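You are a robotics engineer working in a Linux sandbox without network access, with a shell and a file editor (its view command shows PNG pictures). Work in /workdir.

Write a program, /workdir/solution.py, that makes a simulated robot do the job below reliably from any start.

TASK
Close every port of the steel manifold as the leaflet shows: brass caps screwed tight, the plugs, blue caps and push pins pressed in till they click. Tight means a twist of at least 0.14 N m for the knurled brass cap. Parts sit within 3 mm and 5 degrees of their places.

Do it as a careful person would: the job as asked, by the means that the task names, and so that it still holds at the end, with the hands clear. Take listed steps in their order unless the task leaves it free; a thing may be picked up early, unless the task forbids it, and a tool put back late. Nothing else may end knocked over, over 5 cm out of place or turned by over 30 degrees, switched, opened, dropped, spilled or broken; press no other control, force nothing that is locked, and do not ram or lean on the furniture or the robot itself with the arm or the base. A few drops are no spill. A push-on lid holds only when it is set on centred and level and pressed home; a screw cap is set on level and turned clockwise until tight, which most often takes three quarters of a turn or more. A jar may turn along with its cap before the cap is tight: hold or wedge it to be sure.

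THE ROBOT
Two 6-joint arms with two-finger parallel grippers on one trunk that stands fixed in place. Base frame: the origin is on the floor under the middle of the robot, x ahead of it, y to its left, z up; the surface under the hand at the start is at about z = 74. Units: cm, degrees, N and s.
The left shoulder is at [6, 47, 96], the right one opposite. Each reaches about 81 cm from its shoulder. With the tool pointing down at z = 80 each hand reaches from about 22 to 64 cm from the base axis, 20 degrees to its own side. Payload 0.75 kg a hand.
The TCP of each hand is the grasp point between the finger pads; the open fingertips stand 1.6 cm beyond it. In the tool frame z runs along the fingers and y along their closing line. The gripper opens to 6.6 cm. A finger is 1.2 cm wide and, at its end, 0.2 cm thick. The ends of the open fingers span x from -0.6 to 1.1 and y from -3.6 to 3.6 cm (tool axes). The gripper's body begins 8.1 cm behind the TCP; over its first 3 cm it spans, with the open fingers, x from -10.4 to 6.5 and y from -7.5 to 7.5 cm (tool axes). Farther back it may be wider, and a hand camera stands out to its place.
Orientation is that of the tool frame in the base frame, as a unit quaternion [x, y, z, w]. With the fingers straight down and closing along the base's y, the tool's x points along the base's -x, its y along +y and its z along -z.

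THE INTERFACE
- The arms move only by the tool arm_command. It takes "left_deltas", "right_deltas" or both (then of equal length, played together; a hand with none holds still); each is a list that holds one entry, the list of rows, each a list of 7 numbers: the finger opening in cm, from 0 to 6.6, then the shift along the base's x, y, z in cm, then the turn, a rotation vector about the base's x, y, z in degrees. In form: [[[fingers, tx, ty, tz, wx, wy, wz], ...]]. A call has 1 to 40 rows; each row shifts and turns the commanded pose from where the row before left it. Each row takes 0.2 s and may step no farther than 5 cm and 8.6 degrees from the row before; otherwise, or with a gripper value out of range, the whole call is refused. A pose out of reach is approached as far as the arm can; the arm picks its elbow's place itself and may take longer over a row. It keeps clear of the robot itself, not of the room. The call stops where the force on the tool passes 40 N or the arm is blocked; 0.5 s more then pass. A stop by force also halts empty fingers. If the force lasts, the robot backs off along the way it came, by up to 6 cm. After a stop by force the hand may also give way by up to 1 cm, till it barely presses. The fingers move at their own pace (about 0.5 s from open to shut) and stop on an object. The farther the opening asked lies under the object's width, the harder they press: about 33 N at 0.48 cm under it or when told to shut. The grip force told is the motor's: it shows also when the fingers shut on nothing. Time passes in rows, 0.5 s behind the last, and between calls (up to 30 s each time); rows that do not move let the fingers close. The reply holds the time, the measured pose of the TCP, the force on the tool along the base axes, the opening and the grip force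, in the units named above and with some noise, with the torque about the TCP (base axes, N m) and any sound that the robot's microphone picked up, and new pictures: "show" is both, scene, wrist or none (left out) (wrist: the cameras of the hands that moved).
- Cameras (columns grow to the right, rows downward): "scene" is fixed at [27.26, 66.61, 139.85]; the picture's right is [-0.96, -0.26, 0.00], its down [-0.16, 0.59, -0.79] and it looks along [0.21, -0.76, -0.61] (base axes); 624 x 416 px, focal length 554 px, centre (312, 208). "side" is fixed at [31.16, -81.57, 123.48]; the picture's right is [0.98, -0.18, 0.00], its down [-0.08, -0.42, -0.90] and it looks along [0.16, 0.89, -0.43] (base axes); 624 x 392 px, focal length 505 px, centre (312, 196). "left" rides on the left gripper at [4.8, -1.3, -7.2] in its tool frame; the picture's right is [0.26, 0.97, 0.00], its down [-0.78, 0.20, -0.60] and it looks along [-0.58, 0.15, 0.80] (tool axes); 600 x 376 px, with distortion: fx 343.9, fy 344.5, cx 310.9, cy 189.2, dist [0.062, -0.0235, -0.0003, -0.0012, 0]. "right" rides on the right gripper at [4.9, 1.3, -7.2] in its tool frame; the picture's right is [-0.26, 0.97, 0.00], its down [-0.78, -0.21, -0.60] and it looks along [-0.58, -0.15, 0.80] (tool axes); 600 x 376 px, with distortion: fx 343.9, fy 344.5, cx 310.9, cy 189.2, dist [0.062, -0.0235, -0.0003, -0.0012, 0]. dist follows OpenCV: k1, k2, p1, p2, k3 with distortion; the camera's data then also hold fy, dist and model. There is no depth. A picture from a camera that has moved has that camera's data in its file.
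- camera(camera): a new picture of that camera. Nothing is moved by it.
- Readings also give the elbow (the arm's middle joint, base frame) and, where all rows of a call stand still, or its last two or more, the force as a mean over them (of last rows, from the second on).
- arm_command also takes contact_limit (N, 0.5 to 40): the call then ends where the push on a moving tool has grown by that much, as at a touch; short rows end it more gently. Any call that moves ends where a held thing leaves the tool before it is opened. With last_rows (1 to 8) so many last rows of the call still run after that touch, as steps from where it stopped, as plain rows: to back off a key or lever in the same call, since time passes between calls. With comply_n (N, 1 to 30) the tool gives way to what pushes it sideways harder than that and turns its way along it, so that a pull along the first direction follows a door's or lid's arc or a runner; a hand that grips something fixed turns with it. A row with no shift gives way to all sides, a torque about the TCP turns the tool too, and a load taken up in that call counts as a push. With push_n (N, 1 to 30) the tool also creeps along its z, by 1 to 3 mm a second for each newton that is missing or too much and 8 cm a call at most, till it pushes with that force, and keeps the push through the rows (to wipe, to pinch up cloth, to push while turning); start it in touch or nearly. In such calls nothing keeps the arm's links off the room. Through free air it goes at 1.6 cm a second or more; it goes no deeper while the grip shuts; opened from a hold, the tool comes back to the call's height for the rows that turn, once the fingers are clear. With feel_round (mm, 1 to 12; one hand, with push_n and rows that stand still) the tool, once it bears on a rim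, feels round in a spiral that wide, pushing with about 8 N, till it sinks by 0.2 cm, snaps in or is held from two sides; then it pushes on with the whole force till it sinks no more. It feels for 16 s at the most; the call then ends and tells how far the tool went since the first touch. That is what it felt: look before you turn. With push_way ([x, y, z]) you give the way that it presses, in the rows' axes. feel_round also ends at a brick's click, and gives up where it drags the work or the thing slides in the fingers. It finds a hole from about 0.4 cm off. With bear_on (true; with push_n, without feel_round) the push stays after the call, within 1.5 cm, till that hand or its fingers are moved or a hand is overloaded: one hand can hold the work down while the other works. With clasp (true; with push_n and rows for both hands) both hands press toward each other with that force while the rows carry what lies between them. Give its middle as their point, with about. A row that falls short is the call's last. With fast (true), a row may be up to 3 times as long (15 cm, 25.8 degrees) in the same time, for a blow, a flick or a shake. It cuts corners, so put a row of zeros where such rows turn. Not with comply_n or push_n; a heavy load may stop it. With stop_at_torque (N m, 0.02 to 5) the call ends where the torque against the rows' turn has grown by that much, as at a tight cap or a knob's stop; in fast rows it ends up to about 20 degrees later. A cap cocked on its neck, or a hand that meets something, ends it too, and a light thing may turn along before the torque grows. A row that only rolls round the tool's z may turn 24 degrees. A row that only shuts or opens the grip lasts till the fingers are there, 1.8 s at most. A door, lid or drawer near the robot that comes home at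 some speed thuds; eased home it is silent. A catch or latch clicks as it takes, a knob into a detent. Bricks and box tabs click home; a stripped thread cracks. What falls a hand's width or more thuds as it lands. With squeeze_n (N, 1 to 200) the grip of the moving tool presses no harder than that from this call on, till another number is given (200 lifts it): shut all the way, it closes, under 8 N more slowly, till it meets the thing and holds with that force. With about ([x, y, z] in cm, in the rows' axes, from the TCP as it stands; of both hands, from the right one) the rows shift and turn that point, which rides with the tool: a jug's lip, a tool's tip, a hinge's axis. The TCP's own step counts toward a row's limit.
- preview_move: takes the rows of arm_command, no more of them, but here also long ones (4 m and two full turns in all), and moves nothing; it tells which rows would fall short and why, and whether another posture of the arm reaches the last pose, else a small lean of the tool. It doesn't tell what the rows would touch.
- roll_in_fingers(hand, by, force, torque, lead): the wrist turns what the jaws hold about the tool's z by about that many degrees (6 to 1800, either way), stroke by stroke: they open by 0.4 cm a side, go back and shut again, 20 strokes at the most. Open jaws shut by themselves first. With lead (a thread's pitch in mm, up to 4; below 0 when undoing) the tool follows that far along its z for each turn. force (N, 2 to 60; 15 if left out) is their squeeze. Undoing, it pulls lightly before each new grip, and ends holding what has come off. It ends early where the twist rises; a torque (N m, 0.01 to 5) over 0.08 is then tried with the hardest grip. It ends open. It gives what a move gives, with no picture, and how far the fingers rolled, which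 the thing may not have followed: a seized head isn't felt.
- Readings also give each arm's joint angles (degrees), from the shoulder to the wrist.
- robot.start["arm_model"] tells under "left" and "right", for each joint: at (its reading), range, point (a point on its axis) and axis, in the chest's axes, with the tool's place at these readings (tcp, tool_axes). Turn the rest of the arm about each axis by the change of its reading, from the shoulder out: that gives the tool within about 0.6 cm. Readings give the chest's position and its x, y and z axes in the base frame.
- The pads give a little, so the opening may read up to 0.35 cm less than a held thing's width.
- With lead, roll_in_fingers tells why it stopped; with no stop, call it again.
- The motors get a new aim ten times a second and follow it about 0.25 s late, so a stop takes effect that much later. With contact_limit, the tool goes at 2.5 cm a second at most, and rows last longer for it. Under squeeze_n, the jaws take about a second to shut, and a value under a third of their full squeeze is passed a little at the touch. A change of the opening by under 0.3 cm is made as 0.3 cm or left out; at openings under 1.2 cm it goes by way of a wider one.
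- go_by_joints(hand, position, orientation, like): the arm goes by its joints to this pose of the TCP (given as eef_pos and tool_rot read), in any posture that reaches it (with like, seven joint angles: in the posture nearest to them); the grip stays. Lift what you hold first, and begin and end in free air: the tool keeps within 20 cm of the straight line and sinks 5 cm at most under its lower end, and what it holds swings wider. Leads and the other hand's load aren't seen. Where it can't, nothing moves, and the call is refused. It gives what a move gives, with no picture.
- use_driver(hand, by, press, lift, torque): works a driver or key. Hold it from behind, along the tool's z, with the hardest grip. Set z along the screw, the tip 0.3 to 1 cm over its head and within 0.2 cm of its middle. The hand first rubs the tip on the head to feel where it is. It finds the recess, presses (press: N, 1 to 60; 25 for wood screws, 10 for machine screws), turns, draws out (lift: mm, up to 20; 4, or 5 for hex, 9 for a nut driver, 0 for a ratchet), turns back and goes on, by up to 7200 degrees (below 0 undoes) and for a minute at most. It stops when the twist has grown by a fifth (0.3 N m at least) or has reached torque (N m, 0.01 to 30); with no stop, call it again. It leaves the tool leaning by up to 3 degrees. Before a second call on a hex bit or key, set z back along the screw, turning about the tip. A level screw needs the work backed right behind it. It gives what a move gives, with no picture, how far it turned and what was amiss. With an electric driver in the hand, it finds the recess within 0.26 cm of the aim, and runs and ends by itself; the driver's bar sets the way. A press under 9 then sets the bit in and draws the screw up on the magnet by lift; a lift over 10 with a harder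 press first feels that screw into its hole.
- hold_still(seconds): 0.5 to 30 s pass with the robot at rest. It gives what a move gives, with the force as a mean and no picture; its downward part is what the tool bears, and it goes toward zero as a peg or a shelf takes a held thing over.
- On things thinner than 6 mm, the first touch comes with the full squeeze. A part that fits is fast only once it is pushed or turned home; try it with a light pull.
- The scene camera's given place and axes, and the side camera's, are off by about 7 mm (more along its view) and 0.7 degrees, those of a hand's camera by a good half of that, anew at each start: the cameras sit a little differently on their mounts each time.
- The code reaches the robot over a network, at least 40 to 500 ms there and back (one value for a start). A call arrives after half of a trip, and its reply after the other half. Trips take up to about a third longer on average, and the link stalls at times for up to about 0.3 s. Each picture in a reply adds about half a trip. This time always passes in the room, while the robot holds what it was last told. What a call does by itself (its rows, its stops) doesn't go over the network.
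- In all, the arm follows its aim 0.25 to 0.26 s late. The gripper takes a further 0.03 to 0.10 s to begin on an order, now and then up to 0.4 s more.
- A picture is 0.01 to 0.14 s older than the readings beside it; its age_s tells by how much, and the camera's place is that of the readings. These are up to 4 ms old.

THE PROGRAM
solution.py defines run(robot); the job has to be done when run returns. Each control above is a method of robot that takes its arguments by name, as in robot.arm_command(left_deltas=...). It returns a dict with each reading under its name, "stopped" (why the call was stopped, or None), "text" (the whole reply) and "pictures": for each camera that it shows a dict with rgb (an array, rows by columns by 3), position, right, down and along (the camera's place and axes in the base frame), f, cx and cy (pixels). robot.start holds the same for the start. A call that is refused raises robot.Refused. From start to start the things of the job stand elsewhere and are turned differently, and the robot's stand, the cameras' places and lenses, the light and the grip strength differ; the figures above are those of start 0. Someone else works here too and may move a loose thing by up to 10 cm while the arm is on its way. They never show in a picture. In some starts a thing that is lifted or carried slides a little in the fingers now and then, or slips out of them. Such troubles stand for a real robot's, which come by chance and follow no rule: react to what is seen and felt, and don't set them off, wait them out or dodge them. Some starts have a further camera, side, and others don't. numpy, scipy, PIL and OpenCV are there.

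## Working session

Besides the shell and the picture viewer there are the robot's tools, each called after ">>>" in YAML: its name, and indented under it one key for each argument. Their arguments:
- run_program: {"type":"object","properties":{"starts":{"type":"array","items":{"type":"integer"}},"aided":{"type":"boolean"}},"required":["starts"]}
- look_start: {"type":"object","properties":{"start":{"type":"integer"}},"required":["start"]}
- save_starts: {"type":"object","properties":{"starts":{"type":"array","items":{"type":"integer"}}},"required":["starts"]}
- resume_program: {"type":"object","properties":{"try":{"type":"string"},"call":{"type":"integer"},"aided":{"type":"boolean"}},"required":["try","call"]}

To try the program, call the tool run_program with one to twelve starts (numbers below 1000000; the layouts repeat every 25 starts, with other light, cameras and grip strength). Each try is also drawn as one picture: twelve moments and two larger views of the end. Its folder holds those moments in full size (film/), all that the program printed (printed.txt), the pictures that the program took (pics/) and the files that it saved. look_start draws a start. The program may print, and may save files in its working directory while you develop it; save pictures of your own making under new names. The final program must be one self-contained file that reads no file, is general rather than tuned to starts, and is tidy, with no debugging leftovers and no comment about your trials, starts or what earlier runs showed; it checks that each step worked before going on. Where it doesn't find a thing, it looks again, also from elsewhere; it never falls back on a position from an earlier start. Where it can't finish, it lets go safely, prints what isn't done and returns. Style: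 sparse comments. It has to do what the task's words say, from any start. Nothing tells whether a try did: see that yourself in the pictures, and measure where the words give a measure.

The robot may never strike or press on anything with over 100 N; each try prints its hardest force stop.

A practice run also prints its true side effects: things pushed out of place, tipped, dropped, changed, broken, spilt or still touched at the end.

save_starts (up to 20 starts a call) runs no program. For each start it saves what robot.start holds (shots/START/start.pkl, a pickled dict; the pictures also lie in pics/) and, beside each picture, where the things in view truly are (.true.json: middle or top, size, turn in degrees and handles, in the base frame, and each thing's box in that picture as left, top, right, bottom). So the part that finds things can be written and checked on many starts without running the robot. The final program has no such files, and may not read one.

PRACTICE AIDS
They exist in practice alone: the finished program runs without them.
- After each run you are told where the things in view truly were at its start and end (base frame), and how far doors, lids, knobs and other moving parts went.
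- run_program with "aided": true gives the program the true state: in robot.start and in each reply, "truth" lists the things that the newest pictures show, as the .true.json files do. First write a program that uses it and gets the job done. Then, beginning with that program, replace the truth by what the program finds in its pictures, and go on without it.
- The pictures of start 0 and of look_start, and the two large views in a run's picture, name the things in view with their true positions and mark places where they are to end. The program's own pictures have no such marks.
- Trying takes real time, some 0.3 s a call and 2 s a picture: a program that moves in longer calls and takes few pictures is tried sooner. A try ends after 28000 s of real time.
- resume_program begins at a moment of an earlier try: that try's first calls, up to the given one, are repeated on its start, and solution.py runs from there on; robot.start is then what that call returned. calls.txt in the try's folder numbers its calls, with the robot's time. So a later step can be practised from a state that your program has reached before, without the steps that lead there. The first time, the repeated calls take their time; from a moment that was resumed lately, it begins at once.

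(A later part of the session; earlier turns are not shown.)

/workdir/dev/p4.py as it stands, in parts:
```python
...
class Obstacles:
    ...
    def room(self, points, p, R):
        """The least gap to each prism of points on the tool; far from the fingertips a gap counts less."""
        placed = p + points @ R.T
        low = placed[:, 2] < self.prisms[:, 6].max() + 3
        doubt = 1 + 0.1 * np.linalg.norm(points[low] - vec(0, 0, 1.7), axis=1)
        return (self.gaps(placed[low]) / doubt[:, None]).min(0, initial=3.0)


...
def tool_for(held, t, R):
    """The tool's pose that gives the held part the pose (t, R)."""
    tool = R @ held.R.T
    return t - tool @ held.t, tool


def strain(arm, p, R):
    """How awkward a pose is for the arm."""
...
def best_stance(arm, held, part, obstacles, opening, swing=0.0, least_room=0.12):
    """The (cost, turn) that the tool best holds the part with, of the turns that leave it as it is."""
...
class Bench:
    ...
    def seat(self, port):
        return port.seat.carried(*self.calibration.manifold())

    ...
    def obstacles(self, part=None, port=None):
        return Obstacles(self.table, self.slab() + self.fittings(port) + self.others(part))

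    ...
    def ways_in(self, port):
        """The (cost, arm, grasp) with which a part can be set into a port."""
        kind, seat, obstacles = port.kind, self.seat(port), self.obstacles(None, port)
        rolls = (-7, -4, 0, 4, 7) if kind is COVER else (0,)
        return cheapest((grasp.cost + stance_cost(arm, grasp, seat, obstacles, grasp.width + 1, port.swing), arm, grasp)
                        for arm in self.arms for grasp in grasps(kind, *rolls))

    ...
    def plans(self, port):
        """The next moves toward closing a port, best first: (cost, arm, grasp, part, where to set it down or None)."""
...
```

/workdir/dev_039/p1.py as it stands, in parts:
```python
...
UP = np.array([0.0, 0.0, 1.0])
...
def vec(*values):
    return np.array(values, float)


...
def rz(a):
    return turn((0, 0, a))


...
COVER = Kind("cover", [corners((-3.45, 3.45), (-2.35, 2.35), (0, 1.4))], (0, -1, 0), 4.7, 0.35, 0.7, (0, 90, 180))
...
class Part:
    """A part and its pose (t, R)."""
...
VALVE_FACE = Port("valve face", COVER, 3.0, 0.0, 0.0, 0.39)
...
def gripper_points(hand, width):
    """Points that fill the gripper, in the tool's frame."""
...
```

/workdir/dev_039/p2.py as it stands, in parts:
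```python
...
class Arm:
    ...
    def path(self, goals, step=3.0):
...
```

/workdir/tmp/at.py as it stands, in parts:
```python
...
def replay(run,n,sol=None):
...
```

>>> run_program:
  starts: [1016,1010,1002,1007,1021,1013]
  aided: true

```text
start 1016: the program ran to its end; ended at 264 s after 141 calls; force stops 0; side effects: none; picture: runs/045_start1016/film.png
truly, at the start (base frame, cm): valve face cover middle [54.1, 25.3, 74.7], turned -59.0 degrees; large port plug middle [68.2, -18.4, 75.3], turned -110.0 degrees; large port plug middle [62.9, -16.0, 75.3], turned -81.0 degrees; small port plug middle [46.5, -20.2, 75.3], turned -107.0 degrees; small port plug middle [59.4, -23.7, 75.3], turned -116.0 degrees; small port plug middle [61.5, -31.8, 75.3], turned -91.0 degrees; thread cap middle [51.5, -14.0, 74.8], turned -88.0 degrees; thread cap middle [39.7, -24.2, 74.8], turned -105.0 degrees; knurled brass cap middle [45.7, 8.0, 74.9], turned -75.0 degrees; knurled brass cap middle [43.7, 23.6, 74.9], turned -71.0 degrees; push pin middle [63.3, 27.0, 76.2], turned -70.0 degrees; push pin middle [64.9, 22.9, 76.2], turned -70.0 degrees; steel manifold middle [55.7, 1.0, 77.3], turned -90.0 degrees; push pin holder middle [64.1, 25.0, 75.3], turned -70.0 degrees
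truly, at the end (base frame, cm): valve face cover middle [58.5, 1.6, 79.6], turned -87.0 degrees; large port plug middle [68.2, -18.4, 75.3], turned -110.0 degrees; large port plug middle [62.9, -16.0, 75.3], turned -81.0 degrees; small port plug middle [46.5, -20.2, 75.3], turned -107.0 degrees; small port plug middle [59.4, -23.7, 75.3], turned -116.0 degrees; small port plug middle [61.5, -31.8, 75.3], turned -91.0 degrees; thread cap middle [51.5, -14.0, 74.8], turned -88.0 degrees; thread cap middle [39.7, -24.2, 74.8], turned -105.0 degrees; knurled brass cap middle [45.7, 8.0, 74.9], turned -75.0 degrees; knurled brass cap middle [43.7, 23.6, 74.9], turned -71.0 degrees; push pin middle [63.3, 27.0, 76.2], turned -70.0 degrees; push pin middle [64.9, 22.9, 76.2], turned -70.0 degrees; push pin holder middle [64.1, 25.0, 75.3], turned -70.0 degrees
Trying again, as the cover does not lie flat.
Stopped: no cover could be brought to its place
Not done: valve face; right pin hole; left pin hole
[112] no plan cover [(array([57.67,  1.76, 78.97]), 90)]
[122] found 0.79 [58.  2. 79.] 90
[122] no plan cover [(array([57.69,  1.76, 78.97]), 90)]
[132] found 0.79 [58.  2. 79.] 90
[132] no plan cover [(array([57.7 ,  1.74, 78.97]), 90)]
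[140] found 0.8 [58.  2. 79.] 90
[140] no plan cover [(array([57.72,  1.87, 78.97]), 90)]
[140] EXC 
calls 141 cpu 29

start 1010: the program ran to its end; ended at 363 s after 168 calls; force stops 0; side effects: none; picture: runs/045_start1010/film.png
truly, at the start (base frame, cm): valve face cover middle [52.9, 11.8, 74.7], turned -54.0 degrees; large port plug middle [68.8, -27.3, 75.3], turned -66.0 degrees; large port plug middle [61.6, -27.8, 75.3], turned -75.0 degrees; small port plug middle [69.2, -16.6, 75.3], turned -123.0 degrees; small port plug middle [64.0, -37.8, 75.3], turned -91.0 degrees; small port plug middle [55.2, -42.3, 75.3], turned -58.0 degrees; thread cap middle [37.7, -24.6, 74.8], turned -61.0 degrees; thread cap middle [47.2, -31.2, 74.8], turned -60.0 degrees; knurled brass cap middle [38.5, -1.5, 74.9], turned -114.0 degrees; knurled brass cap middle [55.3, 21.1, 74.9], turned -112.0 degrees; push pin middle [65.1, 19.1, 76.2], turned -72.0 degrees; push pin middle [66.5, 15.0, 76.2], turned -72.0 degrees; steel manifold middle [55.7, -9.0, 77.3], turned -90.0 degrees; push pin holder middle [65.8, 17.1, 75.3], turned -72.0 degrees
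truly, at the end (base frame, cm): valve face cover middle [58.0, -9.0, 79.4], turned -94.0 degrees; large port plug middle [68.8, -27.3, 75.3], turned -66.0 degrees; large port plug middle [61.6, -27.8, 75.3], turned -75.0 degrees; small port plug middle [69.2, -16.6, 75.3], turned -123.0 degrees; small port plug middle [64.0, -37.8, 75.3], turned -91.0 degrees; small port plug middle [55.2, -42.3, 75.3], turned -58.0 degrees; thread cap middle [37.7, -24.6, 74.8], turned -61.0 degrees; thread cap middle [47.2, -31.2, 74.8], turned -60.0 degrees; knurled brass cap middle [38.5, -1.5, 74.9], turned -114.0 degrees; knurled brass cap middle [55.3, 21.1, 74.9], turned -112.0 degrees; push pin middle [65.1, 19.1, 76.2], turned -72.0 degrees; push pin middle [66.5, 15.0, 76.2], turned -72.0 degrees
Trying again, as the cover does not lie flat.
Stopped: no cover could be brought to its place
Not done: valve face; right pin hole; left pin hole
[143] no plan cover [(array([58.04, -9.35, 78.44]), 0)]
[151] found 0.9 [58. -9. 78.] 0
[151] no plan cover [(array([58.03, -9.37, 78.44]), 0)]
[159] found 0.9 [58. -9. 78.] 0
[159] no plan cover [(array([58.03, -9.37, 78.44]), 0)]
[167] found 0.91 [58. -9. 78.] 0
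[167] no plan cover [(array([58.01, -9.38, 78.44]), 0)]
[167] EXC 
calls 168 cpu 26

start 1002: the program ran to its end; ended at 6304 s after 3567 calls; force stops 0; side effects: none; picture: runs/045_start1002/film.png
truly, at the start (base frame, cm): valve face cover middle [54.1, 18.6, 74.7], turned -97.0 degrees; large port plug middle [68.3, -19.3, 75.3], turned -78.0 degrees; large port plug middle [62.4, -28.2, 75.3], turned -110.0 degrees; small port plug middle [56.0, -15.3, 75.3], turned -120.0 degrees; small port plug middle [67.6, -13.0, 75.3], turned -90.0 degrees; small port plug middle [46.9, -30.1, 75.3], turned -109.0 degrees; thread cap middle [49.0, -14.3, 74.8], turned -109.0 degrees; thread cap middle [61.0, -20.4, 74.8], turned -78.0 degrees; knurled brass cap middle [38.3, 16.3, 74.9], turned -83.0 degrees; knurled brass cap middle [49.0, 27.7, 74.9], turned -121.0 degrees; push pin middle [64.2, 27.7, 76.2], turned -89.0 degrees; push pin middle [64.3, 23.3, 76.2], turned -89.0 degrees; steel manifold middle [55.7, 1.0, 77.3], turned -90.0 degrees; push pin holder middle [64.2, 25.5, 75.3], turned -89.0 degrees
truly, at the end (base frame, cm): valve face cover middle [58.7, -0.5, 79.4], turned -90.0 degrees; large port plug middle [68.3, -19.3, 75.3], turned -78.0 degrees; large port plug middle [62.4, -28.2, 75.3], turned -110.0 degrees; small port plug middle [56.0, -15.3, 75.3], turned -120.0 degrees; small port plug middle [67.6, -13.0, 75.3], turned -90.0 degrees; small port plug middle [46.9, -30.1, 75.3], turned -109.0 degrees; thread cap middle [49.0, -14.3, 74.8], turned -109.0 degrees; thread cap middle [61.0, -20.4, 74.8], turned -78.0 degrees; knurled brass cap middle [38.3, 16.3, 74.9], turned -83.0 degrees; knurled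 brass cap middle [49.0, 27.7, 74.9], turned -121.0 degrees; push pin middle [41.1, 3.5, 75.5], turned 45.0 degrees; push pin middle [64.3, 23.3, 76.2], turned -90.0 degrees; push pin holder middle [64.3, 25.5, 75.3], turned -90.0 degrees
Trying again, as the cover does not lie flat.
Trying again, as the cover is no longer where it was.
Trying again, as the cover is no longer where it was.
Trying again, as the push pin does not find its port.
Trying again, as the push pin does not find its port.
Trying again, as the push pin does not find its port.
Trying again, as the push pin does not find its port.
Trying again, as the push pin does not find its port.
Trying again, as the push pin is no longer where it was.
Trying again, as the push pin is no longer where it was.
Trying again, as the push pin does not find its port.
Trying again, as the push pin does not find its port.
Trying again, as the push pin does not find its port.
Trying again, as the push pin does not find its port.
Trying again, as the push pin does not find its port.
Trying again, as the push pin does not find its port.
Trying again, as the push pin does not find its port.
Trying again, as the push pin does not find its port.
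Trying again, as the push pin does not find its port.
Trying again, as the push pin does not find its port.
Trying again, as the push pin does not find its port.
Trying again, as the push pin does not find its port.
Trying again, as the push pin does not find its port.
Trying again, as the push pin does not find its port.
Trying again, as the push pin does not find its port.
Trying again, as the push pin does not find its port.
Trying again, as the push pin does not find its port.
Trying again, as the push pin does not find its port.
Trying again, as the push pin does not find its port.
Trying again, as the push pin does not find its port.
Trying again, as the push pin does not find its port.
Trying again, as the push pin does not find its port.
Trying again, as the push pin does not find its port.
Stopped: no push pin could be brought to its place
Not done: right pin hole; left pin hole
[3218] found 0.96 [41.  4. 76.] 0
[3248] missed right pin hole [0.08 0.11 2.05]
[3334] found 0.96 [41.  4. 76.] 0
[3364] missed right pin hole [-0.1  -0.09  2.03]
[3450] found 0.97 [41.  4. 76.] 0
[3480] missed right pin hole [0.06 0.07 2.06]
[3542] EXC 
[3566] found 0.96 [41.  4. 76.] 0
calls 3567 cpu 246

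start 1007: the program ran to its end; ended at 5699 s after 3572 calls; force stops 0; side effects: none; picture: runs/045_start1007/film.png
truly, at the start (base frame, cm): valve face cover middle [58.7, 26.8, 74.7], turned -88.0 degrees; large port plug middle [65.2, -15.1, 75.3], turned -113.0 degrees; large port plug middle [62.7, -21.3, 75.3], turned -104.0 degrees; small port plug middle [43.0, -7.4, 75.3], turned -84.0 degrees; small port plug middle [54.6, -23.3, 75.3], turned -93.0 degrees; small port plug middle [48.6, -21.2, 75.3], turned -118.0 degrees; thread cap middle [44.7, -16.5, 74.8], turned -109.0 degrees; thread cap middle [46.0, -27.5, 74.8], turned -99.0 degrees; knurled brass cap middle [46.1, 20.2, 74.9], turned -87.0 degrees; knurled brass cap middle [50.6, 30.2, 74.9], turned -107.0 degrees; push pin middle [68.1, 25.5, 76.2], turned -93.0 degrees; push pin middle [67.9, 21.1, 76.2], turned -93.0 degrees; steel manifold middle [55.7, 1.0, 77.3], turned -90.0 degrees
truly, at the end (base frame, cm): valve face cover middle [58.7, -0.5, 79.4], turned -90.0 degrees; large port plug middle [65.2, -15.1, 75.3], turned -113.0 degrees; large port plug middle [62.7, -21.3, 75.3], turned -104.0 degrees; small port plug middle [43.0, -7.4, 75.3], turned -84.0 degrees; small port plug middle [54.6, -23.3, 75.3], turned -93.0 degrees; small port plug middle [48.6, -21.2, 75.3], turned -118.0 degrees; thread cap middle [44.7, -16.5, 74.8], turned -109.0 degrees; thread cap middle [46.0, -27.5, 74.8], turned -99.0 degrees; knurled brass cap middle [46.1, 20.2, 74.9], turned -87.0 degrees; knurled brass cap middle [50.6, 30.2, 74.9], turned -107.0 degrees; push pin middle [35.2, 6.1, 75.5], turned 50.0 degrees; push pin middle [67.9, 20.9, 76.2],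 turned -92.0 degrees
Trying again, as the push pin does not find its port.
Trying again, as the push pin does not find its port.
Trying again, as the push pin does not find its port.
Trying again, as the push pin does not find its port.
Trying again, as the push pin does not find its port.
Trying again, as the push pin does not find its port.
Trying again, as the push pin does not find its port.
Trying again, as the push pin does not find its port.
Trying again, as the push pin does not find its port.
Trying again, as the push pin does not find its port.
Trying again, as the push pin does not find its port.
Trying again, as the push pin does not find its port.
Trying again, as the push pin does not find its port.
Trying again, as the push pin does not find its port.
Trying again, as the push pin does not find its port.
Trying again, as the push pin does not find its port.
Trying again, as the push pin does not find its port.
Trying again, as the push pin does not find its port.
Trying again, as the push pin does not find its port.
Trying again, as the push pin does not find its port.
Trying again, as the push pin does not find its port.
Trying again, as the push pin does not find its port.
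Trying again, as the push pin does not find its port.
Trying again, as the push pin does not find its port.
Trying again, as the push pin does not find its port.
Trying again, as the push pin does not find its port.
Trying again, as the push pin does not find its port.
Trying again, as the push pin does not find its port.
Trying again, as the push pin does not find its port.
Trying again, as the push pin does not find its port.
Stopped: no push pin could be brought to its place
Not done: right pin hole; left pin hole
[3223] found 0.97 [35.  6. 76.] 0
[3253] missed right pin hole [0.08 0.06 2.08]
[3339] found 0.97 [35.  8. 76.] 0
[3369] missed right pin hole [0.07 0.04 2.1 ]
[3455] found 0.97 [35.  8. 76.] 0
[3485] missed right pin hole [0.18 0.05 2.05]
[3547] EXC 
[3571] found 0.97 [35.  6. 76.] 0
calls 3572 cpu 211

start 1021: the program ran to its end; ended at 275 s after 152 calls; force stops 0; side effects: none; picture: runs/045_start1021/film.png
truly, at the start (base frame, cm): valve face cover middle [54.7, 21.9, 74.7], turned -87.0 degrees; large port plug middle [62.9, -19.2, 75.3], turned -88.0 degrees; large port plug middle [71.6, -27.2, 75.3], turned -116.0 degrees; small port plug middle [44.9, -11.6, 75.3], turned -63.0 degrees; small port plug middle [46.1, -18.9, 75.3], turned -120.0 degrees; small port plug middle [51.2, -26.4, 75.3], turned -53.0 degrees; thread cap middle [52.0, -16.4, 74.8], turned -110.0 degrees; thread cap middle [35.6, -14.8, 74.8], turned -51.0 degrees; knurled brass cap middle [48.1, 18.3, 74.9], turned -71.0 degrees; knurled brass cap middle [41.2, 17.5, 74.9], turned -102.0 degrees; push pin middle [64.8, 29.5, 76.2], turned -95.0 degrees; push pin middle [64.5, 25.1, 76.2], turned -95.0 degrees; steel manifold middle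 [55.7, 1.0, 77.3], turned -90.0 degrees; push pin holder middle [64.6, 27.3, 75.3], turned -95.0 degrees
truly, at the end (base frame, cm): valve face cover middle [59.4, 0.6, 79.6], turned -90.0 degrees; large port plug middle [62.9, -19.2, 75.3], turned -88.0 degrees; large port plug middle [71.6, -27.2, 75.3], turned -116.0 degrees; small port plug middle [44.9, -11.6, 75.3], turned -63.0 degrees; small port plug middle [46.1, -18.9, 75.3], turned -120.0 degrees; small port plug middle [51.2, -26.4, 75.3], turned -53.0 degrees; thread cap middle [52.0, -16.4, 74.8], turned -110.0 degrees; thread cap middle [35.6, -14.8, 74.8], turned -51.0 degrees; knurled brass cap middle [48.1, 18.3, 74.9], turned -71.0 degrees; knurled brass cap middle [41.2, 17.5, 74.9], turned -102.0 degrees; push pin middle [64.8, 29.5, 76.2], turned -95.0 degrees; push pin middle [64.5, 25.1, 76.2], turned -95.0 degrees; push pin holder middle [64.6, 27.3, 75.3], turned -95.0 degrees
Trying again, as the cover does not lie flat.
Stopped: no cover could be brought to its place
Not done: valve face; right pin hole; left pin hole
[112] no plan cover [(array([58.78,  1.3 , 78.89]), 90)]
[125] found 0.78 [59.  1. 79.] 90
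[125] no plan cover [(array([58.8 ,  1.42, 78.89]), 90)]
[138] found 0.79 [59.  1. 79.] 90
[138] no plan cover [(array([58.74,  1.31, 78.89]), 90)]
[151] found 0.79 [59.  1. 79.] 90
[151] no plan cover [(array([58.79,  1.35, 78.89]), 90)]
[151] EXC 
calls 152 cpu 24

start 1013: the program ran to its end; ended at 328 s after 156 calls; force stops 0; side effects: none; picture: runs/045_start1013/film.png
truly, at the start (base frame, cm): valve face cover middle [57.8, 25.7, 74.7], turned -78.0 degrees; large port plug middle [66.0, -17.3, 75.3], turned -94.0 degrees; large port plug middle [62.4, -28.1, 75.3], turned -92.0 degrees; small port plug middle [57.4, -17.6, 75.3], turned -101.0 degrees; small port plug middle [60.1, -23.1, 75.3], turned -54.0 degrees; small port plug middle [53.6, -29.9, 75.3], turned -53.0 degrees; thread cap middle [42.6, -14.1, 74.8], turned -85.0 degrees; thread cap middle [48.2, -23.4, 74.8], turned -123.0 degrees; knurled brass cap middle [42.6, 18.6, 74.9], turned -91.0 degrees; knurled brass cap middle [48.3, 20.0, 74.9], turned -121.0 degrees; push pin middle [68.0, 26.7, 76.2], turned -109.0 degrees; push pin middle [66.6, 22.5, 76.2], turned -109.0 degrees; steel manifold middle [55.7, 1.0, 77.3], turned -90.0 degrees; push pin holder middle [67.3, 24.6, 75.3], turned -109.0 degrees; leaflet middle [81.1, -4.4, 87.3], turned -92.0 degrees
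truly, at the end (base frame, cm): valve face cover middle [59.2, 0.6, 79.6], turned -92.0 degrees; large port plug middle [66.0, -17.3, 75.3], turned -94.0 degrees; large port plug middle [62.4, -28.1, 75.3], turned -92.0 degrees; small port plug middle [57.4, -17.6, 75.3], turned -101.0 degrees; small port plug middle [60.1, -23.1, 75.3], turned -54.0 degrees; small port plug middle [53.6, -29.9, 75.3], turned -53.0 degrees; thread cap middle [42.6, -14.1, 74.8], turned -85.0 degrees; thread cap middle [48.2, -23.4, 74.8], turned -123.0 degrees; knurled brass cap middle [42.6, 18.6, 74.9], turned -91.0 degrees; knurled brass cap middle [48.3, 20.0, 74.9], turned -121.0 degrees; push pin middle [68.0, 26.7, 76.2], turned -109.0 degrees; push pin middle [66.6, 22.5, 76.2], turned -109.0 degrees
Trying again, as the cover does not lie flat.
Stopped: no cover could be brought to its place
Not done: valve face; right pin hole; left pin hole
[113] no plan cover [(array([58.24,  1.15, 78.95]), 90)]
[127] found 0.81 [58.  1. 79.] 90
[127] no plan cover [(array([58.25,  1.03, 78.95]), 90)]
[141] found 0.8 [58.  1. 79.] 90
[141] no plan cover [(array([58.3 ,  1.09, 78.95]), 90)]
[155] found 0.81 [58.  1. 79.] 90
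[155] no plan cover [(array([58.25,  1.14, 78.95]), 90)]
[155] EXC 
calls 156 cpu 24
```

```bash
cd /workdir; tmp/sd 45_1007 80 150 | grep -v 'manifold fit' | head -50; echo; tmp/sd 45_1002 85 260 'crook|SEATED|exam|pose|PLAN|TROUB|sink|grip|found' | head -50; echo;  tmp/sd 45_1016 85 113 'crook|SEATED|exam|pose|PLAN|TROUB|bore'; tmp/sd 45_1010 85 143 'crook|SEATED|exam|pose|PLAN|TROUB|bore'
```

```text
[80] press 2 [0.03 -0.08 0.02] None
[81] press 5 [0.05 -0.06 0.02] None
[85] crooked [-0.24 -0.74 0.] -0.36
[92] SEATED valve face 38 0.62 [-0.09 -0.02 0.2] TRUE-me [0.09 -0.88 0.] z[78.5, 80.3] yaw -89.0 tilt 3
[92] PLAN push pin 5.3 left 40.0 0.0 [67.53 25.71 76.56] None
[94] pin 20 0.83 [0.28 -0.04 -0.] TRUE-me [-0.2 -0.08 -0.03] z[74.7, 77.7] yaw -93.0 tilt 0
[99] sink 1.7 60 0.9 [0.01 -0.09 -0.02 0. -0. -0.] at [67.92 25.55 76.55] TRUE-me [-0.21 0.02 -0.01] z[74.7, 77.7] yaw -93.0 tilt 0
[101] sink 0.7 48 0.73 [0. -0. 0.02 -0. -0. -0.] at [67.92 25.55 76.58] TRUE-me [-0.21 0.02 -0.05] z[74.7, 77.7] yaw -93.0 tilt 0
[103] sink 0 32 0.48 [-0. -0.01 0.01 -0. -0. 0.] at [67.92 25.55 76.58] TRUE-me [-0.21 0.03 -0.05] z[74.7, 77.7] yaw -93.0 tilt 0
[105] gripped 1.26 off [0.04 -0. 0.02] [-0.03 0.15 -0.04]
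[107] held 1 45 0.62 [-0.01 0. -0.01 0.23 0.17 -0.2] at [67.64 25.36 79.24] TRUE-me [-0.12 0.01 -0.01] z[77.3, 80.4] yaw -94.0 tilt 1
[111] held 2.5 29 0.34 [0.09 -0.01 -0.08 -0.38 -5.1 0.26] at [58.98 -0.86 85.2] TRUE-me [-0.05 0.02 0.02] z[83.3, 86.5] yaw -117.0 tilt 5
[113] held 2.5 38 0.46 [0.49 -0. -0.68 0.5 -14.44 -0.3] at [58.51 -0.2 83.95] TRUE-me [0.39 -0.31 -0.23] z[81.8, 85.0] yaw -117.0 tilt 3
[115] held 1 48 0.67 [-0.02 0.01 0.04 0.05 -0.91 -0.04] at [58.74 -1.25 82.74] TRUE-me [-0.08 0.07 -0.] z[80.9, 84.0] yaw -117.0 tilt 2
[117] held 1 46 0.65 [0.01 -0. -0.04 0.01 0.29 -0.01] at [58.61 -1.08 82.28] TRUE-me [-0.11 0.09 0.05] z[80.4, 83.5] yaw -117.0 tilt 0
[118] entry [0.07 -0.06 2.03]
[119] lower 1.58 [0.14 -0.2 1.99] 
[120] press 2 [-0.01 -0.09 2.] None
[121] press 5 [-0.06 -0.06 1.97] None
[121] missed right pin hole [-0.06 -0.06 1.97]
[125] held 1 47 0.65 [0. 0.01 -0.01 -0.16 0.91 0.14] at [58.2 -0.9 82.4] TRUE-me [-0.1 0. 0.03] z[80.5, 83.6] yaw -118.0 tilt 1
[127] held 1 50 0.68 [0. -0. -0. -0.1 0.81 0.09] at [58.38 -1.03 82.22] TRUE-me [-0.08 0.04 0.01] z[80.4, 83.4] yaw -118.0 tilt 0
[128] entry [0.02 0.09 2.03]
[129] lower 1.58 [-0.04 0.11 2.04] 
[130] press 2 [-0.04 0.11 2.03] None
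[131] press 5 [-0.05 0.11 2.01] None
[131] missed right pin hole [-0.05 0.11 2.01]
[135] held 2.5 35 0.36 [0.89 -0.01 -1.71 1.42 -20.62 -0.79] at [57.62 -0.11 83.36] TRUE-me [1. -0.98 -0.65] z[80.8, 83.9] yaw -119.0 tilt 1
[137] held 1 45 0.61 [-0.01 0.01 0.02 -0.07 -0.15 0.06] at [58.88 -1.16 82.18] TRUE-me [-0.08 0.07 0.04] z[80.3, 83.4] yaw -118.0 tilt 0
[138] entry [0.2 -0.13 2.02]
[139] lower 1.58 [0.27 -0.24 2.] 
[140] press 2 [0.16 -0.24 2.] None
[141] press 5 [0.1 -0.17 1.99] None
[141] missed right pin hole [0.1 -0.17 1.99]
[145] held 2.5 40 0.55 [-0. 0. -0. -0.08 -1.83 0.01] at [58.63 -1.13 82.86] TRUE-me [-0.14 0.05 -0.04] z[81.0, 84.1] yaw -119.0 tilt 1
[147] held 2.5 35 0.37 [0.64 -0.02 -1.59 1.39 -13.02 -0.94] at [57.69 -0.11 83.17] TRUE-me [0.96 -0.82 -0.76] z[80.5, 83.6] yaw -119.0 tilt 1
[148] entry [0.24 0.09 2.03]
[149] lower 1.58 [0.28 0.01 2.04] 
[150] press 2 [0.24 0.02 2.04] None

[86] crooked [0.59 -0.08 0.] 1.76
[93] SEATED valve face 95 0.9 [0.49 -0.06 0.19] TRUE-me [0.01 0.06 0.01] z[78.5, 80.3] yaw -88.0 tilt 5
[96] SEATED valve face 64 0.77 [0.45 -0.03 0.17] TRUE-me [0.05 0.02 0.01] z[78.5, 80.3] yaw -88.0 tilt 5
[98] TROUBLE the cover does not lie flat
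[109] pose 78.03 (184, np.int64(0), 90, np.float64(78.79643382139815)) [0.93 0.88 0.89]
[109] examined cover 3 0.9 [58.5 1.72 80.2] 180.0 4.0 TRUE-me [0.54 -0.29 -0.19] z[78.5, 80.3] yaw -88.0 tilt 5
[109] found 0.9 [58. 2. 80.] 180
[109] PLAN cover 6.76 left 135.0 0.0 [58.5 1.72 80.2] (array([39.12, 0.69, 77.36]), 90.0)
[116] sink 1.7 42 0.35 [0.54 -0.32 -0. 0. 0. -0.91] at [59.03 1.4 80.2] TRUE-me [0. 0.04 -0.19] z[78.5, 80.3] yaw -88.0 tilt 5
[116] TROUBLE the cover is no longer where it was
[127] pose 78.03 (180, np.int64(19), 90, None) [0.86 0.78 0.85]
[127] examined cover 3 0.83 [59.52 0.78 78.69] 161.0 -0.0 TRUE-me [-0.71 0.65 1.28] z[78.5, 80.3] yaw -88.0 tilt 5
[127] found 0.83 [60. 1. 79.] 161
[135] pose 77.99 (184, np.int64(0), 90, np.float64(78.79643382139815)) [0.93 0.88 0.89]
[135] examined cover 3 0.9 [58.47 1.76 80.2] 180.0 4.0 TRUE-me [0.57 -0.32 -0.19] z[78.5, 80.3] yaw -88.0 tilt 5
[135] found 0.9 [58. 2. 80.] 180
[135] PLAN cover 6.84 left 135.0 0.0 [58.47 1.76 80.2] (array([39.12, 0.69, 77.36]), 90.0)
[142] sink 1.7 39 0.32 [0.57 -0.33 -0. 0. -0. -1.07] at [59.04 1.43 80.19] TRUE-me [0. 0.01 -0.19] z[78.5, 80.3] yaw -88.0 tilt 5
[142] TROUBLE the cover is no longer where it was
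[153] pose 77.95 (184, np.int64(0), 90, np.float64(78.79643382139815)) [0.93 0.88 0.89]
[153] examined cover 3 0.9 [58.47 1.76 80.2] 180.0 4.0 TRUE-me [0.57 -0.32 -0.19] z[78.5, 80.3] yaw -88.0 tilt 5
[153] found 0.9 [58. 2. 80.] 180
[153] PLAN cover 7.08 left 135.0 0.0 [58.47 1.76 80.2] (array([38.88, 0.69, 77.36]), 90.0)
[160] sink 1.7 44 0.37 [0.58 -0.35 -0. 0. 0. -0.9] at [59.04 1.41 80.19] TRUE-me [-0.01 0.03 -0.19] z[78.5, 80.3] yaw -88.0 tilt 5
[162] sink 0.7 47 0.39 [0.55 -0.28 0. -0. -0. -0.76] at [59.02 1.47 80.2] TRUE-me [0.02 -0.04 -0.19] z[78.5, 80.3] yaw -88.0 tilt 5
[164] sink 0 43 0.37 [0.54 -0.34 -0. 0. -0. -0.81] at [59.01 1.42 80.2] TRUE-me [0.03 0.02 -0.19] z[78.5, 80.3] yaw -88.0 tilt 5
[166] gripped 4.64 off [0.07 -0. 0.07] [-0.18 0.26 -0.03]
[202] pose 76.99 (100, np.int64(90), 0, np.float64(73.90643382139815)) [0.86 0.85 0.96]
[202] examined cover 3 0.89 [39. -0.73 77.36] 90.0 100.0 TRUE-me [0.07 -0.03 0.05] z[74.0, 80.9] yaw -81.0 tilt 90
[202] found 0.89 [39. -1. 77.] 90
[202] PLAN cover 4.02 left 60.0 0.0 [39. -0.73 77.36] (array([33.07, 2.06, 74.39]), 8.000000000000027)
[207] sink 3.2 114 0.76 [0.12 0.02 -0. -0. -0. -0.1] at [39.12 -0.72 77.35] TRUE-me [-0.05 -0.05 0.05] z[74.0, 80.9] yaw -81.0 tilt 90
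[209] sink 1.7 106 0.71 [-0.01 0.02 -0. -0. -0. -0.03] at [39.11 -0.7 77.35] TRUE-me [-0.04 -0.07 0.05] z[74.0, 80.9] yaw -81.0 tilt 90
[211] sink 0.7 124 0.83 [-0.04 -0.02 -0. 0. -0. -0.02] at [39.07 -0.72 77.35] TRUE-me [-0.01 -0.04 0.05] z[74.0, 80.9] yaw -81.0 tilt 90
[213] sink 0 122 0.81 [0.01 0.05 -0. -0. -0. -0.02] at [39.08 -0.68 77.35] TRUE-me [-0.02 -0.09 0.05] z[74.0, 80.9] yaw -81.0 tilt 90
[215] gripped 4.64 off [-0.06 -0. -0.03] [-0.12 -0.09 -0.15]
[247] pose 74.08 (40, np.int64(0), 0, np.float64(73.90643382139815)) [0.95 0.93 0.95]
[247] examined cover 3 0.94 [32.95 2.01 73.91] 0.0 0.0 TRUE-me [-0.01 -0.13 0.] z[74.0, 75.4] yaw -140.0 tilt 0
[247] found 0.94 [33. 2. 74.] 0
[247] PLAN cover 11.22 left 44.44 0.12 [32.95 2.01 73.91] None
[254] sink 1.7 83 0.89 [-0.1 0.03 -0.11 0. 0. 0.02] at [32.85 2.04 73.79] TRUE-me [0.09 -0.15 0.11] z[74.0, 75.4] yaw -140.0 tilt 0
[256] sink 0.7 110 0.73 [-0.03 -0.09 -0.12 0. -0. 0.08] at [32.82 1.95 73.79] TRUE-me [0.11 -0.06 0.12] z[74.0, 75.4] yaw -140.0 tilt 0
[258] sink 0 106 0.71 [-0.01 0.01 -0.1 0. -0. 0.01] at [32.81 1.96 73.81] TRUE-me [0.13 -0.07 0.1] z[74.0, 75.4] yaw -140.0 tilt 0
[260] gripped 4.64 off [0.17 -0.03 0.04] [0.32 0.1 -0.16]

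[87] crooked [0.01 0.54 0.] 2.91
[94] SEATED valve face 83 0.73 [-0.16 0.22 0.33] TRUE-me [-0.04 0.38 0.07] z[78.5, 80.6] yaw -87.0 tilt 5
[97] SEATED valve face 66 0.72 [-0.14 0.14 0.33] TRUE-me [-0.06 0.47 0.07] z[78.5, 80.6] yaw -87.0 tilt 5
[99] TROUBLE the cover does not lie flat
[112] pose 78.61 (168, np.int64(90), 90, np.float64(76.62446711376876)) [0.77 0.78 0.82]
[112] bore 0.72 0.95
[112] bore 0.55 1.14
[112] bore 0.82 1.0
[112] examined cover 3 0.79 [57.67 1.76 78.97] 90.0 -12.0 TRUE-me [0.29 -0.2 0.65] z[78.5, 80.6] yaw -87.0 tilt 5
[120] crooked [-0.67 0.04 0.] -3.77
[127] SEATED valve face 53 0.56 [-0.51 0.06 -0.14] TRUE-me [-0.19 -0.06 0.34] z[78.5, 80.3] yaw -94.0 tilt 5
[130] SEATED valve face 64 0.81 [-0.72 0.01 0.18] TRUE-me [0. -0.01 0.02] z[78.5, 80.3] yaw -94.0 tilt 5
[132] TROUBLE the cover does not lie flat
[143] pose 78.62 (176, np.int64(0), 90, np.float64(78.44100590894102)) [0.9 0.91 0.89]
[143] bore 0.74 0.05
[143] bore 0.62 0.06
[143] bore 0.62 0.11
[143] examined cover 3 0.9 [58.04 -9.35 78.44] 0.0 -0.0 TRUE-me [-0.1 0.09 0.2] z[78.5, 80.3] yaw -94.0 tilt 5
```

```bash
cd /workdir; cat tmp/pl.py; cat tmp/at.py | head -40; cat tmp/ex.py | head -40
```

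```text
import sys,time; sys.path.insert(0,'/workdir/tmp')
from lg import *
import json
def say(*a):pass
for f in('p1','p2','p3','p4'):exec(open(f'/workdir/dev/{f}.py').read())
src=open('/workdir/tmp/sv.py').read();exec(src[src.index('np.set_print'):src.index('def views')])
class R0:pass
def bench(s):
    r=R0();r.start=pickle.load(open(f'/workdir/shots/{s}/start.pkl','rb'));r.start.setdefault('text','')
    man,parts=truth(s);cal=Calibration();cal.x[:3]=man
    b=Bench(cal,[Arm(r,h,cal) for h in HANDS]);b.loose={p:1 for p in parts}
    for p in parts:
        if p.kind is HOLDER:
            P=[q for q in parts if q.kind is PIN];p.R=rz(heading(P[0].t-P[1].t))
    return b
def tilt(h):return np.degrees(np.arccos(-h.R[2,2]))
def desc(b,arm,held,part,obs,op,sw=0):
    c,w=best_stance(arm,held,part,obs,op,sw,.02);p,R=tool_for(held,part.t,w);w=heading(w[:,0]);q=arm.chain.joints(p,R)
    room=obs.room(gripper_points(arm.hand,round(op,1)),p,R)
    return f'({part.t[0]:.0f},{part.t[1]:.0f}) c{c:.1f} w{wrap(w-arm.chain.way_to(part.t)):.0f} d{arm.chain.wrist_distance(p,R):.1f} q{q[1]:.1f},{q[3]:.0f},{q[4]:.0f} r{room.min():.2f}'
if __name__=='__main__':
  verbose=os.environ.get('V') if 'os' in dir() else __import__('os').environ.get('V')
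  for s in map(int,sys.argv[1:]):
    b=bench(s);t0=time.time();line=[]
    for step in STEPS:
      for port in step:
        for k in range(3):
            plan=(b.plans(port) or [None])[0]
            if plan is None:line.append(f'{port.name}:NONE');break
            c,arm,held,part,there=plan;kind=part.kind
            if verbose:print(s,port.name,arm.hand,f'c{c:.1f} tilt{tilt(held):.0f}',desc(b,arm,held,part,b.obstacles(part),held.opening),'->',
                desc(b,arm,held,there,b.obstacles(part),kind.width+1) if there else desc(b,arm,held,b.seat(port),b.obstacles(part,port),kind.width+1,port.swing))
            line.append(f'{port.name[:2]}{">" if there else ":"}{arm.hand[0]}{tilt(held):.0f}'+(f'r{np.degrees(held.R[1,2]):.0f}' if abs(held.R[1,2])>.01 else '')+(f'[{c:.0f}]' if c>9 else ''))
            for q in b.with_load(part):del b.loose[q]
            if kind is HOLDER:b.loose.update({q:1 for q in pins_in(there)})
            if there is None:break
            b.loose[there]=1
        b.closed.append(port)
    print(s,' '.join(line),f'{time.time()-t0:.0f}s')
"""exec'd helper: replay(run,n) -> (G, job, frames)"""
import sys,os; sys.path.insert(0,'/workdir/tmp')
from lg import *
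def replay(run,n,sol=None):
    os.environ['SOL']=sol or rundir(run)+'/solution.py'
    sys.argv=[0,run,0,n];E={}
    exec(open('/workdir/tmp/rp.py').read().split("Fit=G['Fit']")[0],E)
    G=E['G'];G['say']=lambda *a:None
    try:G['main'](G['Spy'](E['F']))
    except E['End']:
        tb=sys.exc_info()[2];frames=[]
        while tb:frames.append(tb.tb_frame);tb=tb.tb_next
    job=next(f.f_locals['job'] for f in frames if 'job' in f.f_locals)
    return G,job,{f.f_code.co_name:f.f_locals for f in frames}
# re-evaluate examine() at call n of a run with the current dev code: ex.py RUN n1 n2 n3 (picture calls), kind
import sys; sys.path.insert(0,'/workdir/tmp')
from at import *
run,kind=sys.argv[1:3]; ns=list(map(int,sys.argv[3:]))
G,job,F=replay(run,ns[-1]+1)
N={'say':lambda l,*a:print(*a)}
for f in('p1','p2','p3','p4'):exec(open(f'/workdir/dev/{f}.py').read(),N)
np.set_printoptions(precision=2,suppress=True)
K={G[k]:N[k] for k in 'BRASS BLUE RED YELLOW PIN COVER HOLDER'.split()}
kind=N[kind]
old=job.bench;b=N['Bench'](job.calibration,job.arms)
b.loose={N['Part'](K[p.kind],p.t,p.R):s for p,s in old.loose.items() if not(K[p.kind] is kind and old.fallen(p))}
b.closed=[p for p in N['PORTS'] if p.name in [q.name for q in old.closed]]
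st,L,_=load(run);looks=[];ims=[]
for n in ns:
    P=picture(L,n);arm=[a for a in job.arms if a.hand==P['cam']][0]
    r=L[n-1][3];arm.q=arm.chain.joints(np.array(r[arm.hand+'_eef_pos']),N['Rotation'].from_quat(r[arm.hand+'_tool_rot']).as_matrix())
    v=N['View'](P);t,R=arm.mount;v.screen([(h-t)@R for h in N['finger_hulls'](r[arm.hand+'_grip_width'])],4);arm.locate(v)
    S=list(b.strays(v,kind));print(n,[(s[0],s[2].sum()) for s in S])
    if S:looks.append(max(S,key=lambda s:s[2].sum())[1:])
part,sc=N['pose_of'](kind,looks,b.floors());print(part.t,part.tilt,sc,part.R.round(2).tolist())
for v,blob in looks:
    im=v.rgb[...,::-1].astype(np.uint8).copy();im[v.hidden]//=3
    for m,c in((blob,(255,0,255)),(v.silhouette([v.local(x) for x in part.bodies()]),(255,255,0))):
        cv2.drawContours(im,cv2.findContours(m.astype(np.uint8),0,1)[0],-1,c,1)
    ims.append(np.ascontiguousarray(im[::-1,::-1]))
sheet(ims,3,'/workdir/tmp/a.png',.8)
import time;t0=time.time();b.loose[part]=sc
port=[p for p in N['PORTS'] if p.kind is kind and p not in b.closed][0]
for c,arm,g,p,there in b.plans(port)[:2]:print('plan',round(c,2),arm.hand,type(g).__name__,g.width,g.R.round(2).tolist(),there and (there.t,there.tilt,there.R.round(1).tolist()))
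print(time.time()-t0)
```

```bash
cd /workdir; cat > tmp/cv1.py <<'E'
import sys; sys.path.insert(0,'/workdir/tmp')
from at import *
run,n=sys.argv[1],int(sys.argv[2])
G,job,F=replay(run,n);globals().update({k:v for k,v in G.items() if k[0]!='_' and k not in('run',)})
b=job.bench;seat=b.seat(VALVE_FACE)
E=b.ways_in(VALVE_FACE);print([(round(c,1),a.hand,round(np.degrees(np.arccos(-g.R[2,2]))),round(g.R[1,2],2),g.t.round(1).tolist()) for c,a,g in E[:12]])
rng=np.random.default_rng(0)
for k in range(14):
    off=rz(rng.uniform(0,360))@vec(rng.uniform(.3,1),0,0)*(k>0);yaw=rng.uniform(-4,4)*(k>0);z=rng.uniform(0,.4)*(k>0)
    b.loose={p:s for p,s in b.loose.items() if p.kind is not COVER}
    part=Part(COVER,seat.t+off+z*UP,rz(yaw)@seat.R);b.loose[part]=1
    ob=b.obstacles(part)
    P=b.plans(VALVE_FACE)
    c,a,g=E[0];R=best_stance(a,g,seat,b.obstacles(None,VALVE_FACE) if 0 else ob,5.7,0,-1)[1];p,T=tool_for(g,part.t,rz(yaw)@R)
    print(off[:2].round(2),round(z,2),round(yaw,1),len(P),P and (round(P[0][0],1),P[0][4] is None),'strain',round(strain(a,p,T),1),'room',[ob.room(gripper_points(a.hand,w),p,T).min().round(2) for w in(5.7,6.6)],ob.room(gripper_points(a.hand,6.6),p,T).argmin())
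E
python3 tmp/cv1.py 45_1010 131; python3 tmp/cv1.py 45_1016 98; python3 tmp/ex.py 45_1016 COVER 104 106 108 112 2>&1 | tail -8
```

```text
[(np.float64(4.0), 'right', 36, np.float64(0.0), [-0.1, 0.0, 2.8]), (np.float64(4.1), 'right', 40, np.float64(0.0), [-0.0, 0.0, 2.8]), (np.float64(4.2), 'right', 32, np.float64(0.0), [-0.2, 0.0, 2.8]), (np.float64(4.3), 'right', 32, np.float64(0.0), [-1.3, 0.0, 3.4]), (np.float64(4.4), 'right', 44, np.float64(0.0), [0.1, 0.0, 2.9]), (np.float64(4.4), 'right', 40, np.float64(0.0), [1.3, 0.0, 1.7]), (np.float64(4.4), 'right', 36, np.float64(0.0), [-1.2, 0.0, 3.6]), (np.float64(4.5), 'right', 44, np.float64(0.0), [1.3, 0.0, 1.7]), (np.float64(4.5), 'right', 28, np.float64(0.0), [-1.5, 0.0, 3.3]), (np.float64(4.6), 'right', 36, np.float64(0.0), [1.3, 0.0, 1.8]), (np.float64(4.7), 'right', 48, np.float64(0.0), [1.3, 0.0, 1.6]), (np.float64(4.7), 'right', 32, np.float64(-0.07), [-0.1, 0.0, 3.0])]
[-0. -0.] 0.0 -0.0 12 (np.float64(8.0), True) strain 1.9 room [np.float64(0.26), np.float64(0.25)] 1
[ 0.36 -0.87] 0.29 0.9 0 [] strain 2.0 room [np.float64(0.48), np.float64(0.47)] 1
[-0.92 -0.26] 0.0 2.5 0 [] strain 1.7 room [np.float64(0.26), np.float64(0.25)] 1
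[ 0.2  -0.25] 0.07 1.8 12 (np.float64(9.5), True) strain 2.2 room [np.float64(0.31), np.float64(0.3)] 1
[ 0.44 -0.51] 0.17 -1.6 0 [] strain 1.8 room [np.float64(0.39), np.float64(0.38)] 1
[0.38 0.07] 0.26 1.4 0 [] strain 2.4 room [np.float64(0.46), np.float64(0.44)] 1
[-0.43 -0.38] 0.39 4.0 12 (np.float64(11.5), True) strain 2.1 room [np.float64(0.56), np.float64(0.54)] 1
[-0.3  -0.69] 0.16 1.5 12 (np.float64(9.7), True) strain 1.7 room [np.float64(0.38), np.float64(0.37)] 1
[0.53 0.6 ] 0.12 0.2 0 [] strain 2.6 room [np.float64(0.35), np.float64(0.34)] 1
[-0.92  0.08] 0.14 3.5 0 [] strain 1.8 room [np.float64(0.37), np.float64(0.36)] 1
[-0.47 -0.23] 0.14 0.8 0 [] strain 1.7 room [np.float64(0.36), np.float64(0.35)] 1
[-0.72  0.58] 0.25 -2.2 0 [] strain 1.5 room [np.float64(0.45), np.float64(0.43)] 1
[0.76 0.44] 0.1 2.3 0 [] strain 4.2 room [np.float64(0.33), np.float64(0.32)] 1
[ 0.24 -0.24] 0.06 -1.3 12 (np.float64(8.9), True) strain 1.8 room [np.float64(0.31), np.float64(0.3)] 1
[(np.float64(9.7), 'left', 41, np.float64(0.12), [-0.8, -0.1, 4.0]), (np.float64(9.7), 'left', 44, np.float64(0.12), [-0.6, -0.1, 4.1]), (np.float64(10.0), 'left', 48, np.float64(0.12), [0.5, -0.1, 3.2]), (np.float64(11.4), 'left', 44, np.float64(0.12), [0.4, -0.1, 3.2]), (np.float64(12.9), 'left', 37, np.float64(0.12), [-0.9, -0.1, 3.9]), (np.float64(13.4), 'left', 52, np.float64(0.12), [0.6, -0.1, 3.2]), (np.float64(13.8), 'left', 44, np.float64(0.07), [-0.7, -0.0, 3.9]), (np.float64(14.6), 'left', 48, np.float64(0.07), [-0.5, -0.0, 4.0]), (np.float64(15.3), 'right', 44, np.float64(-0.12), [-0.6, 0.1, 4.1])]
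[-0. -0.] 0.0 -0.0 318 (np.float64(16.9), True) strain 4.0 room [np.float64(0.28), np.float64(0.23)] 1
[ 0.36 -0.87] 0.29 0.9 0 [] strain inf room [np.float64(0.5), np.float64(0.44)] 1
[-0.92 -0.26] 0.0 2.5 0 [] strain 2.0 room [np.float64(0.28), np.float64(0.23)] 1
[ 0.2  -0.25] 0.07 1.8 313 (np.float64(16.3), True) strain 3.7 room [np.float64(0.33), np.float64(0.28)] 1
[ 0.44 -0.51] 0.17 -1.6 0 [] strain inf room [np.float64(0.41), np.float64(0.35)] 1
[0.38 0.07] 0.26 1.4 0 [] strain 3.9 room [np.float64(0.45), np.float64(0.42)] 1
[-0.43 -0.38] 0.39 4.0 51 (np.float64(34.8), False) strain 2.1 room [np.float64(0.58), np.float64(0.52)] 1
[-0.3  -0.69] 0.16 1.5 69 (np.float64(34.1), False) strain 3.3 room [np.float64(0.4), np.float64(0.34)] 1
[0.53 0.6 ] 0.12 0.2 0 [] strain 4.5 room [np.float64(0.18), np.float64(0.13)] 2
[-0.92  0.08] 0.14 3.5 0 [] strain 1.8 room [np.float64(0.39), np.float64(0.34)] 1
[-0.47 -0.23] 0.14 0.8 0 [] strain 2.8 room [np.float64(0.38), np.float64(0.33)] 1
[-0.72  0.58] 0.25 -2.2 0 [] strain 2.8 room [np.float64(0.22), np.float64(0.19)] 2
[0.76 0.44] 0.1 2.3 0 [] strain 3.7 room [np.float64(0.3), np.float64(0.26)] 2
[ 0.24 -0.24] 0.06 -1.3 115 (np.float64(26.8), True) strain inf room [np.float64(0.33), np.float64(0.27)] 1
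112 [(array([58.08,  1.43, 79.22]), np.int64(11129))]
pose 78.61138792532378 (180, np.int64(34), 90, None) [0.82 0.8  0.8  0.82]
bore 0.9107675556554573 0.36439413661045483
bore 0.8698263946792772 0.3485907400243675
bore 0.7048178126306617 0.5193315526137621
bore 0.8852639035555214 0.4895843112541933
[58.62  1.07 79.19] 146.0 0.8072365669383805 [[0.0, 0.83, 0.56], [1.0, -0.0, -0.0], [-0.0, 0.56, -0.83]]
2.2292189598083496
```

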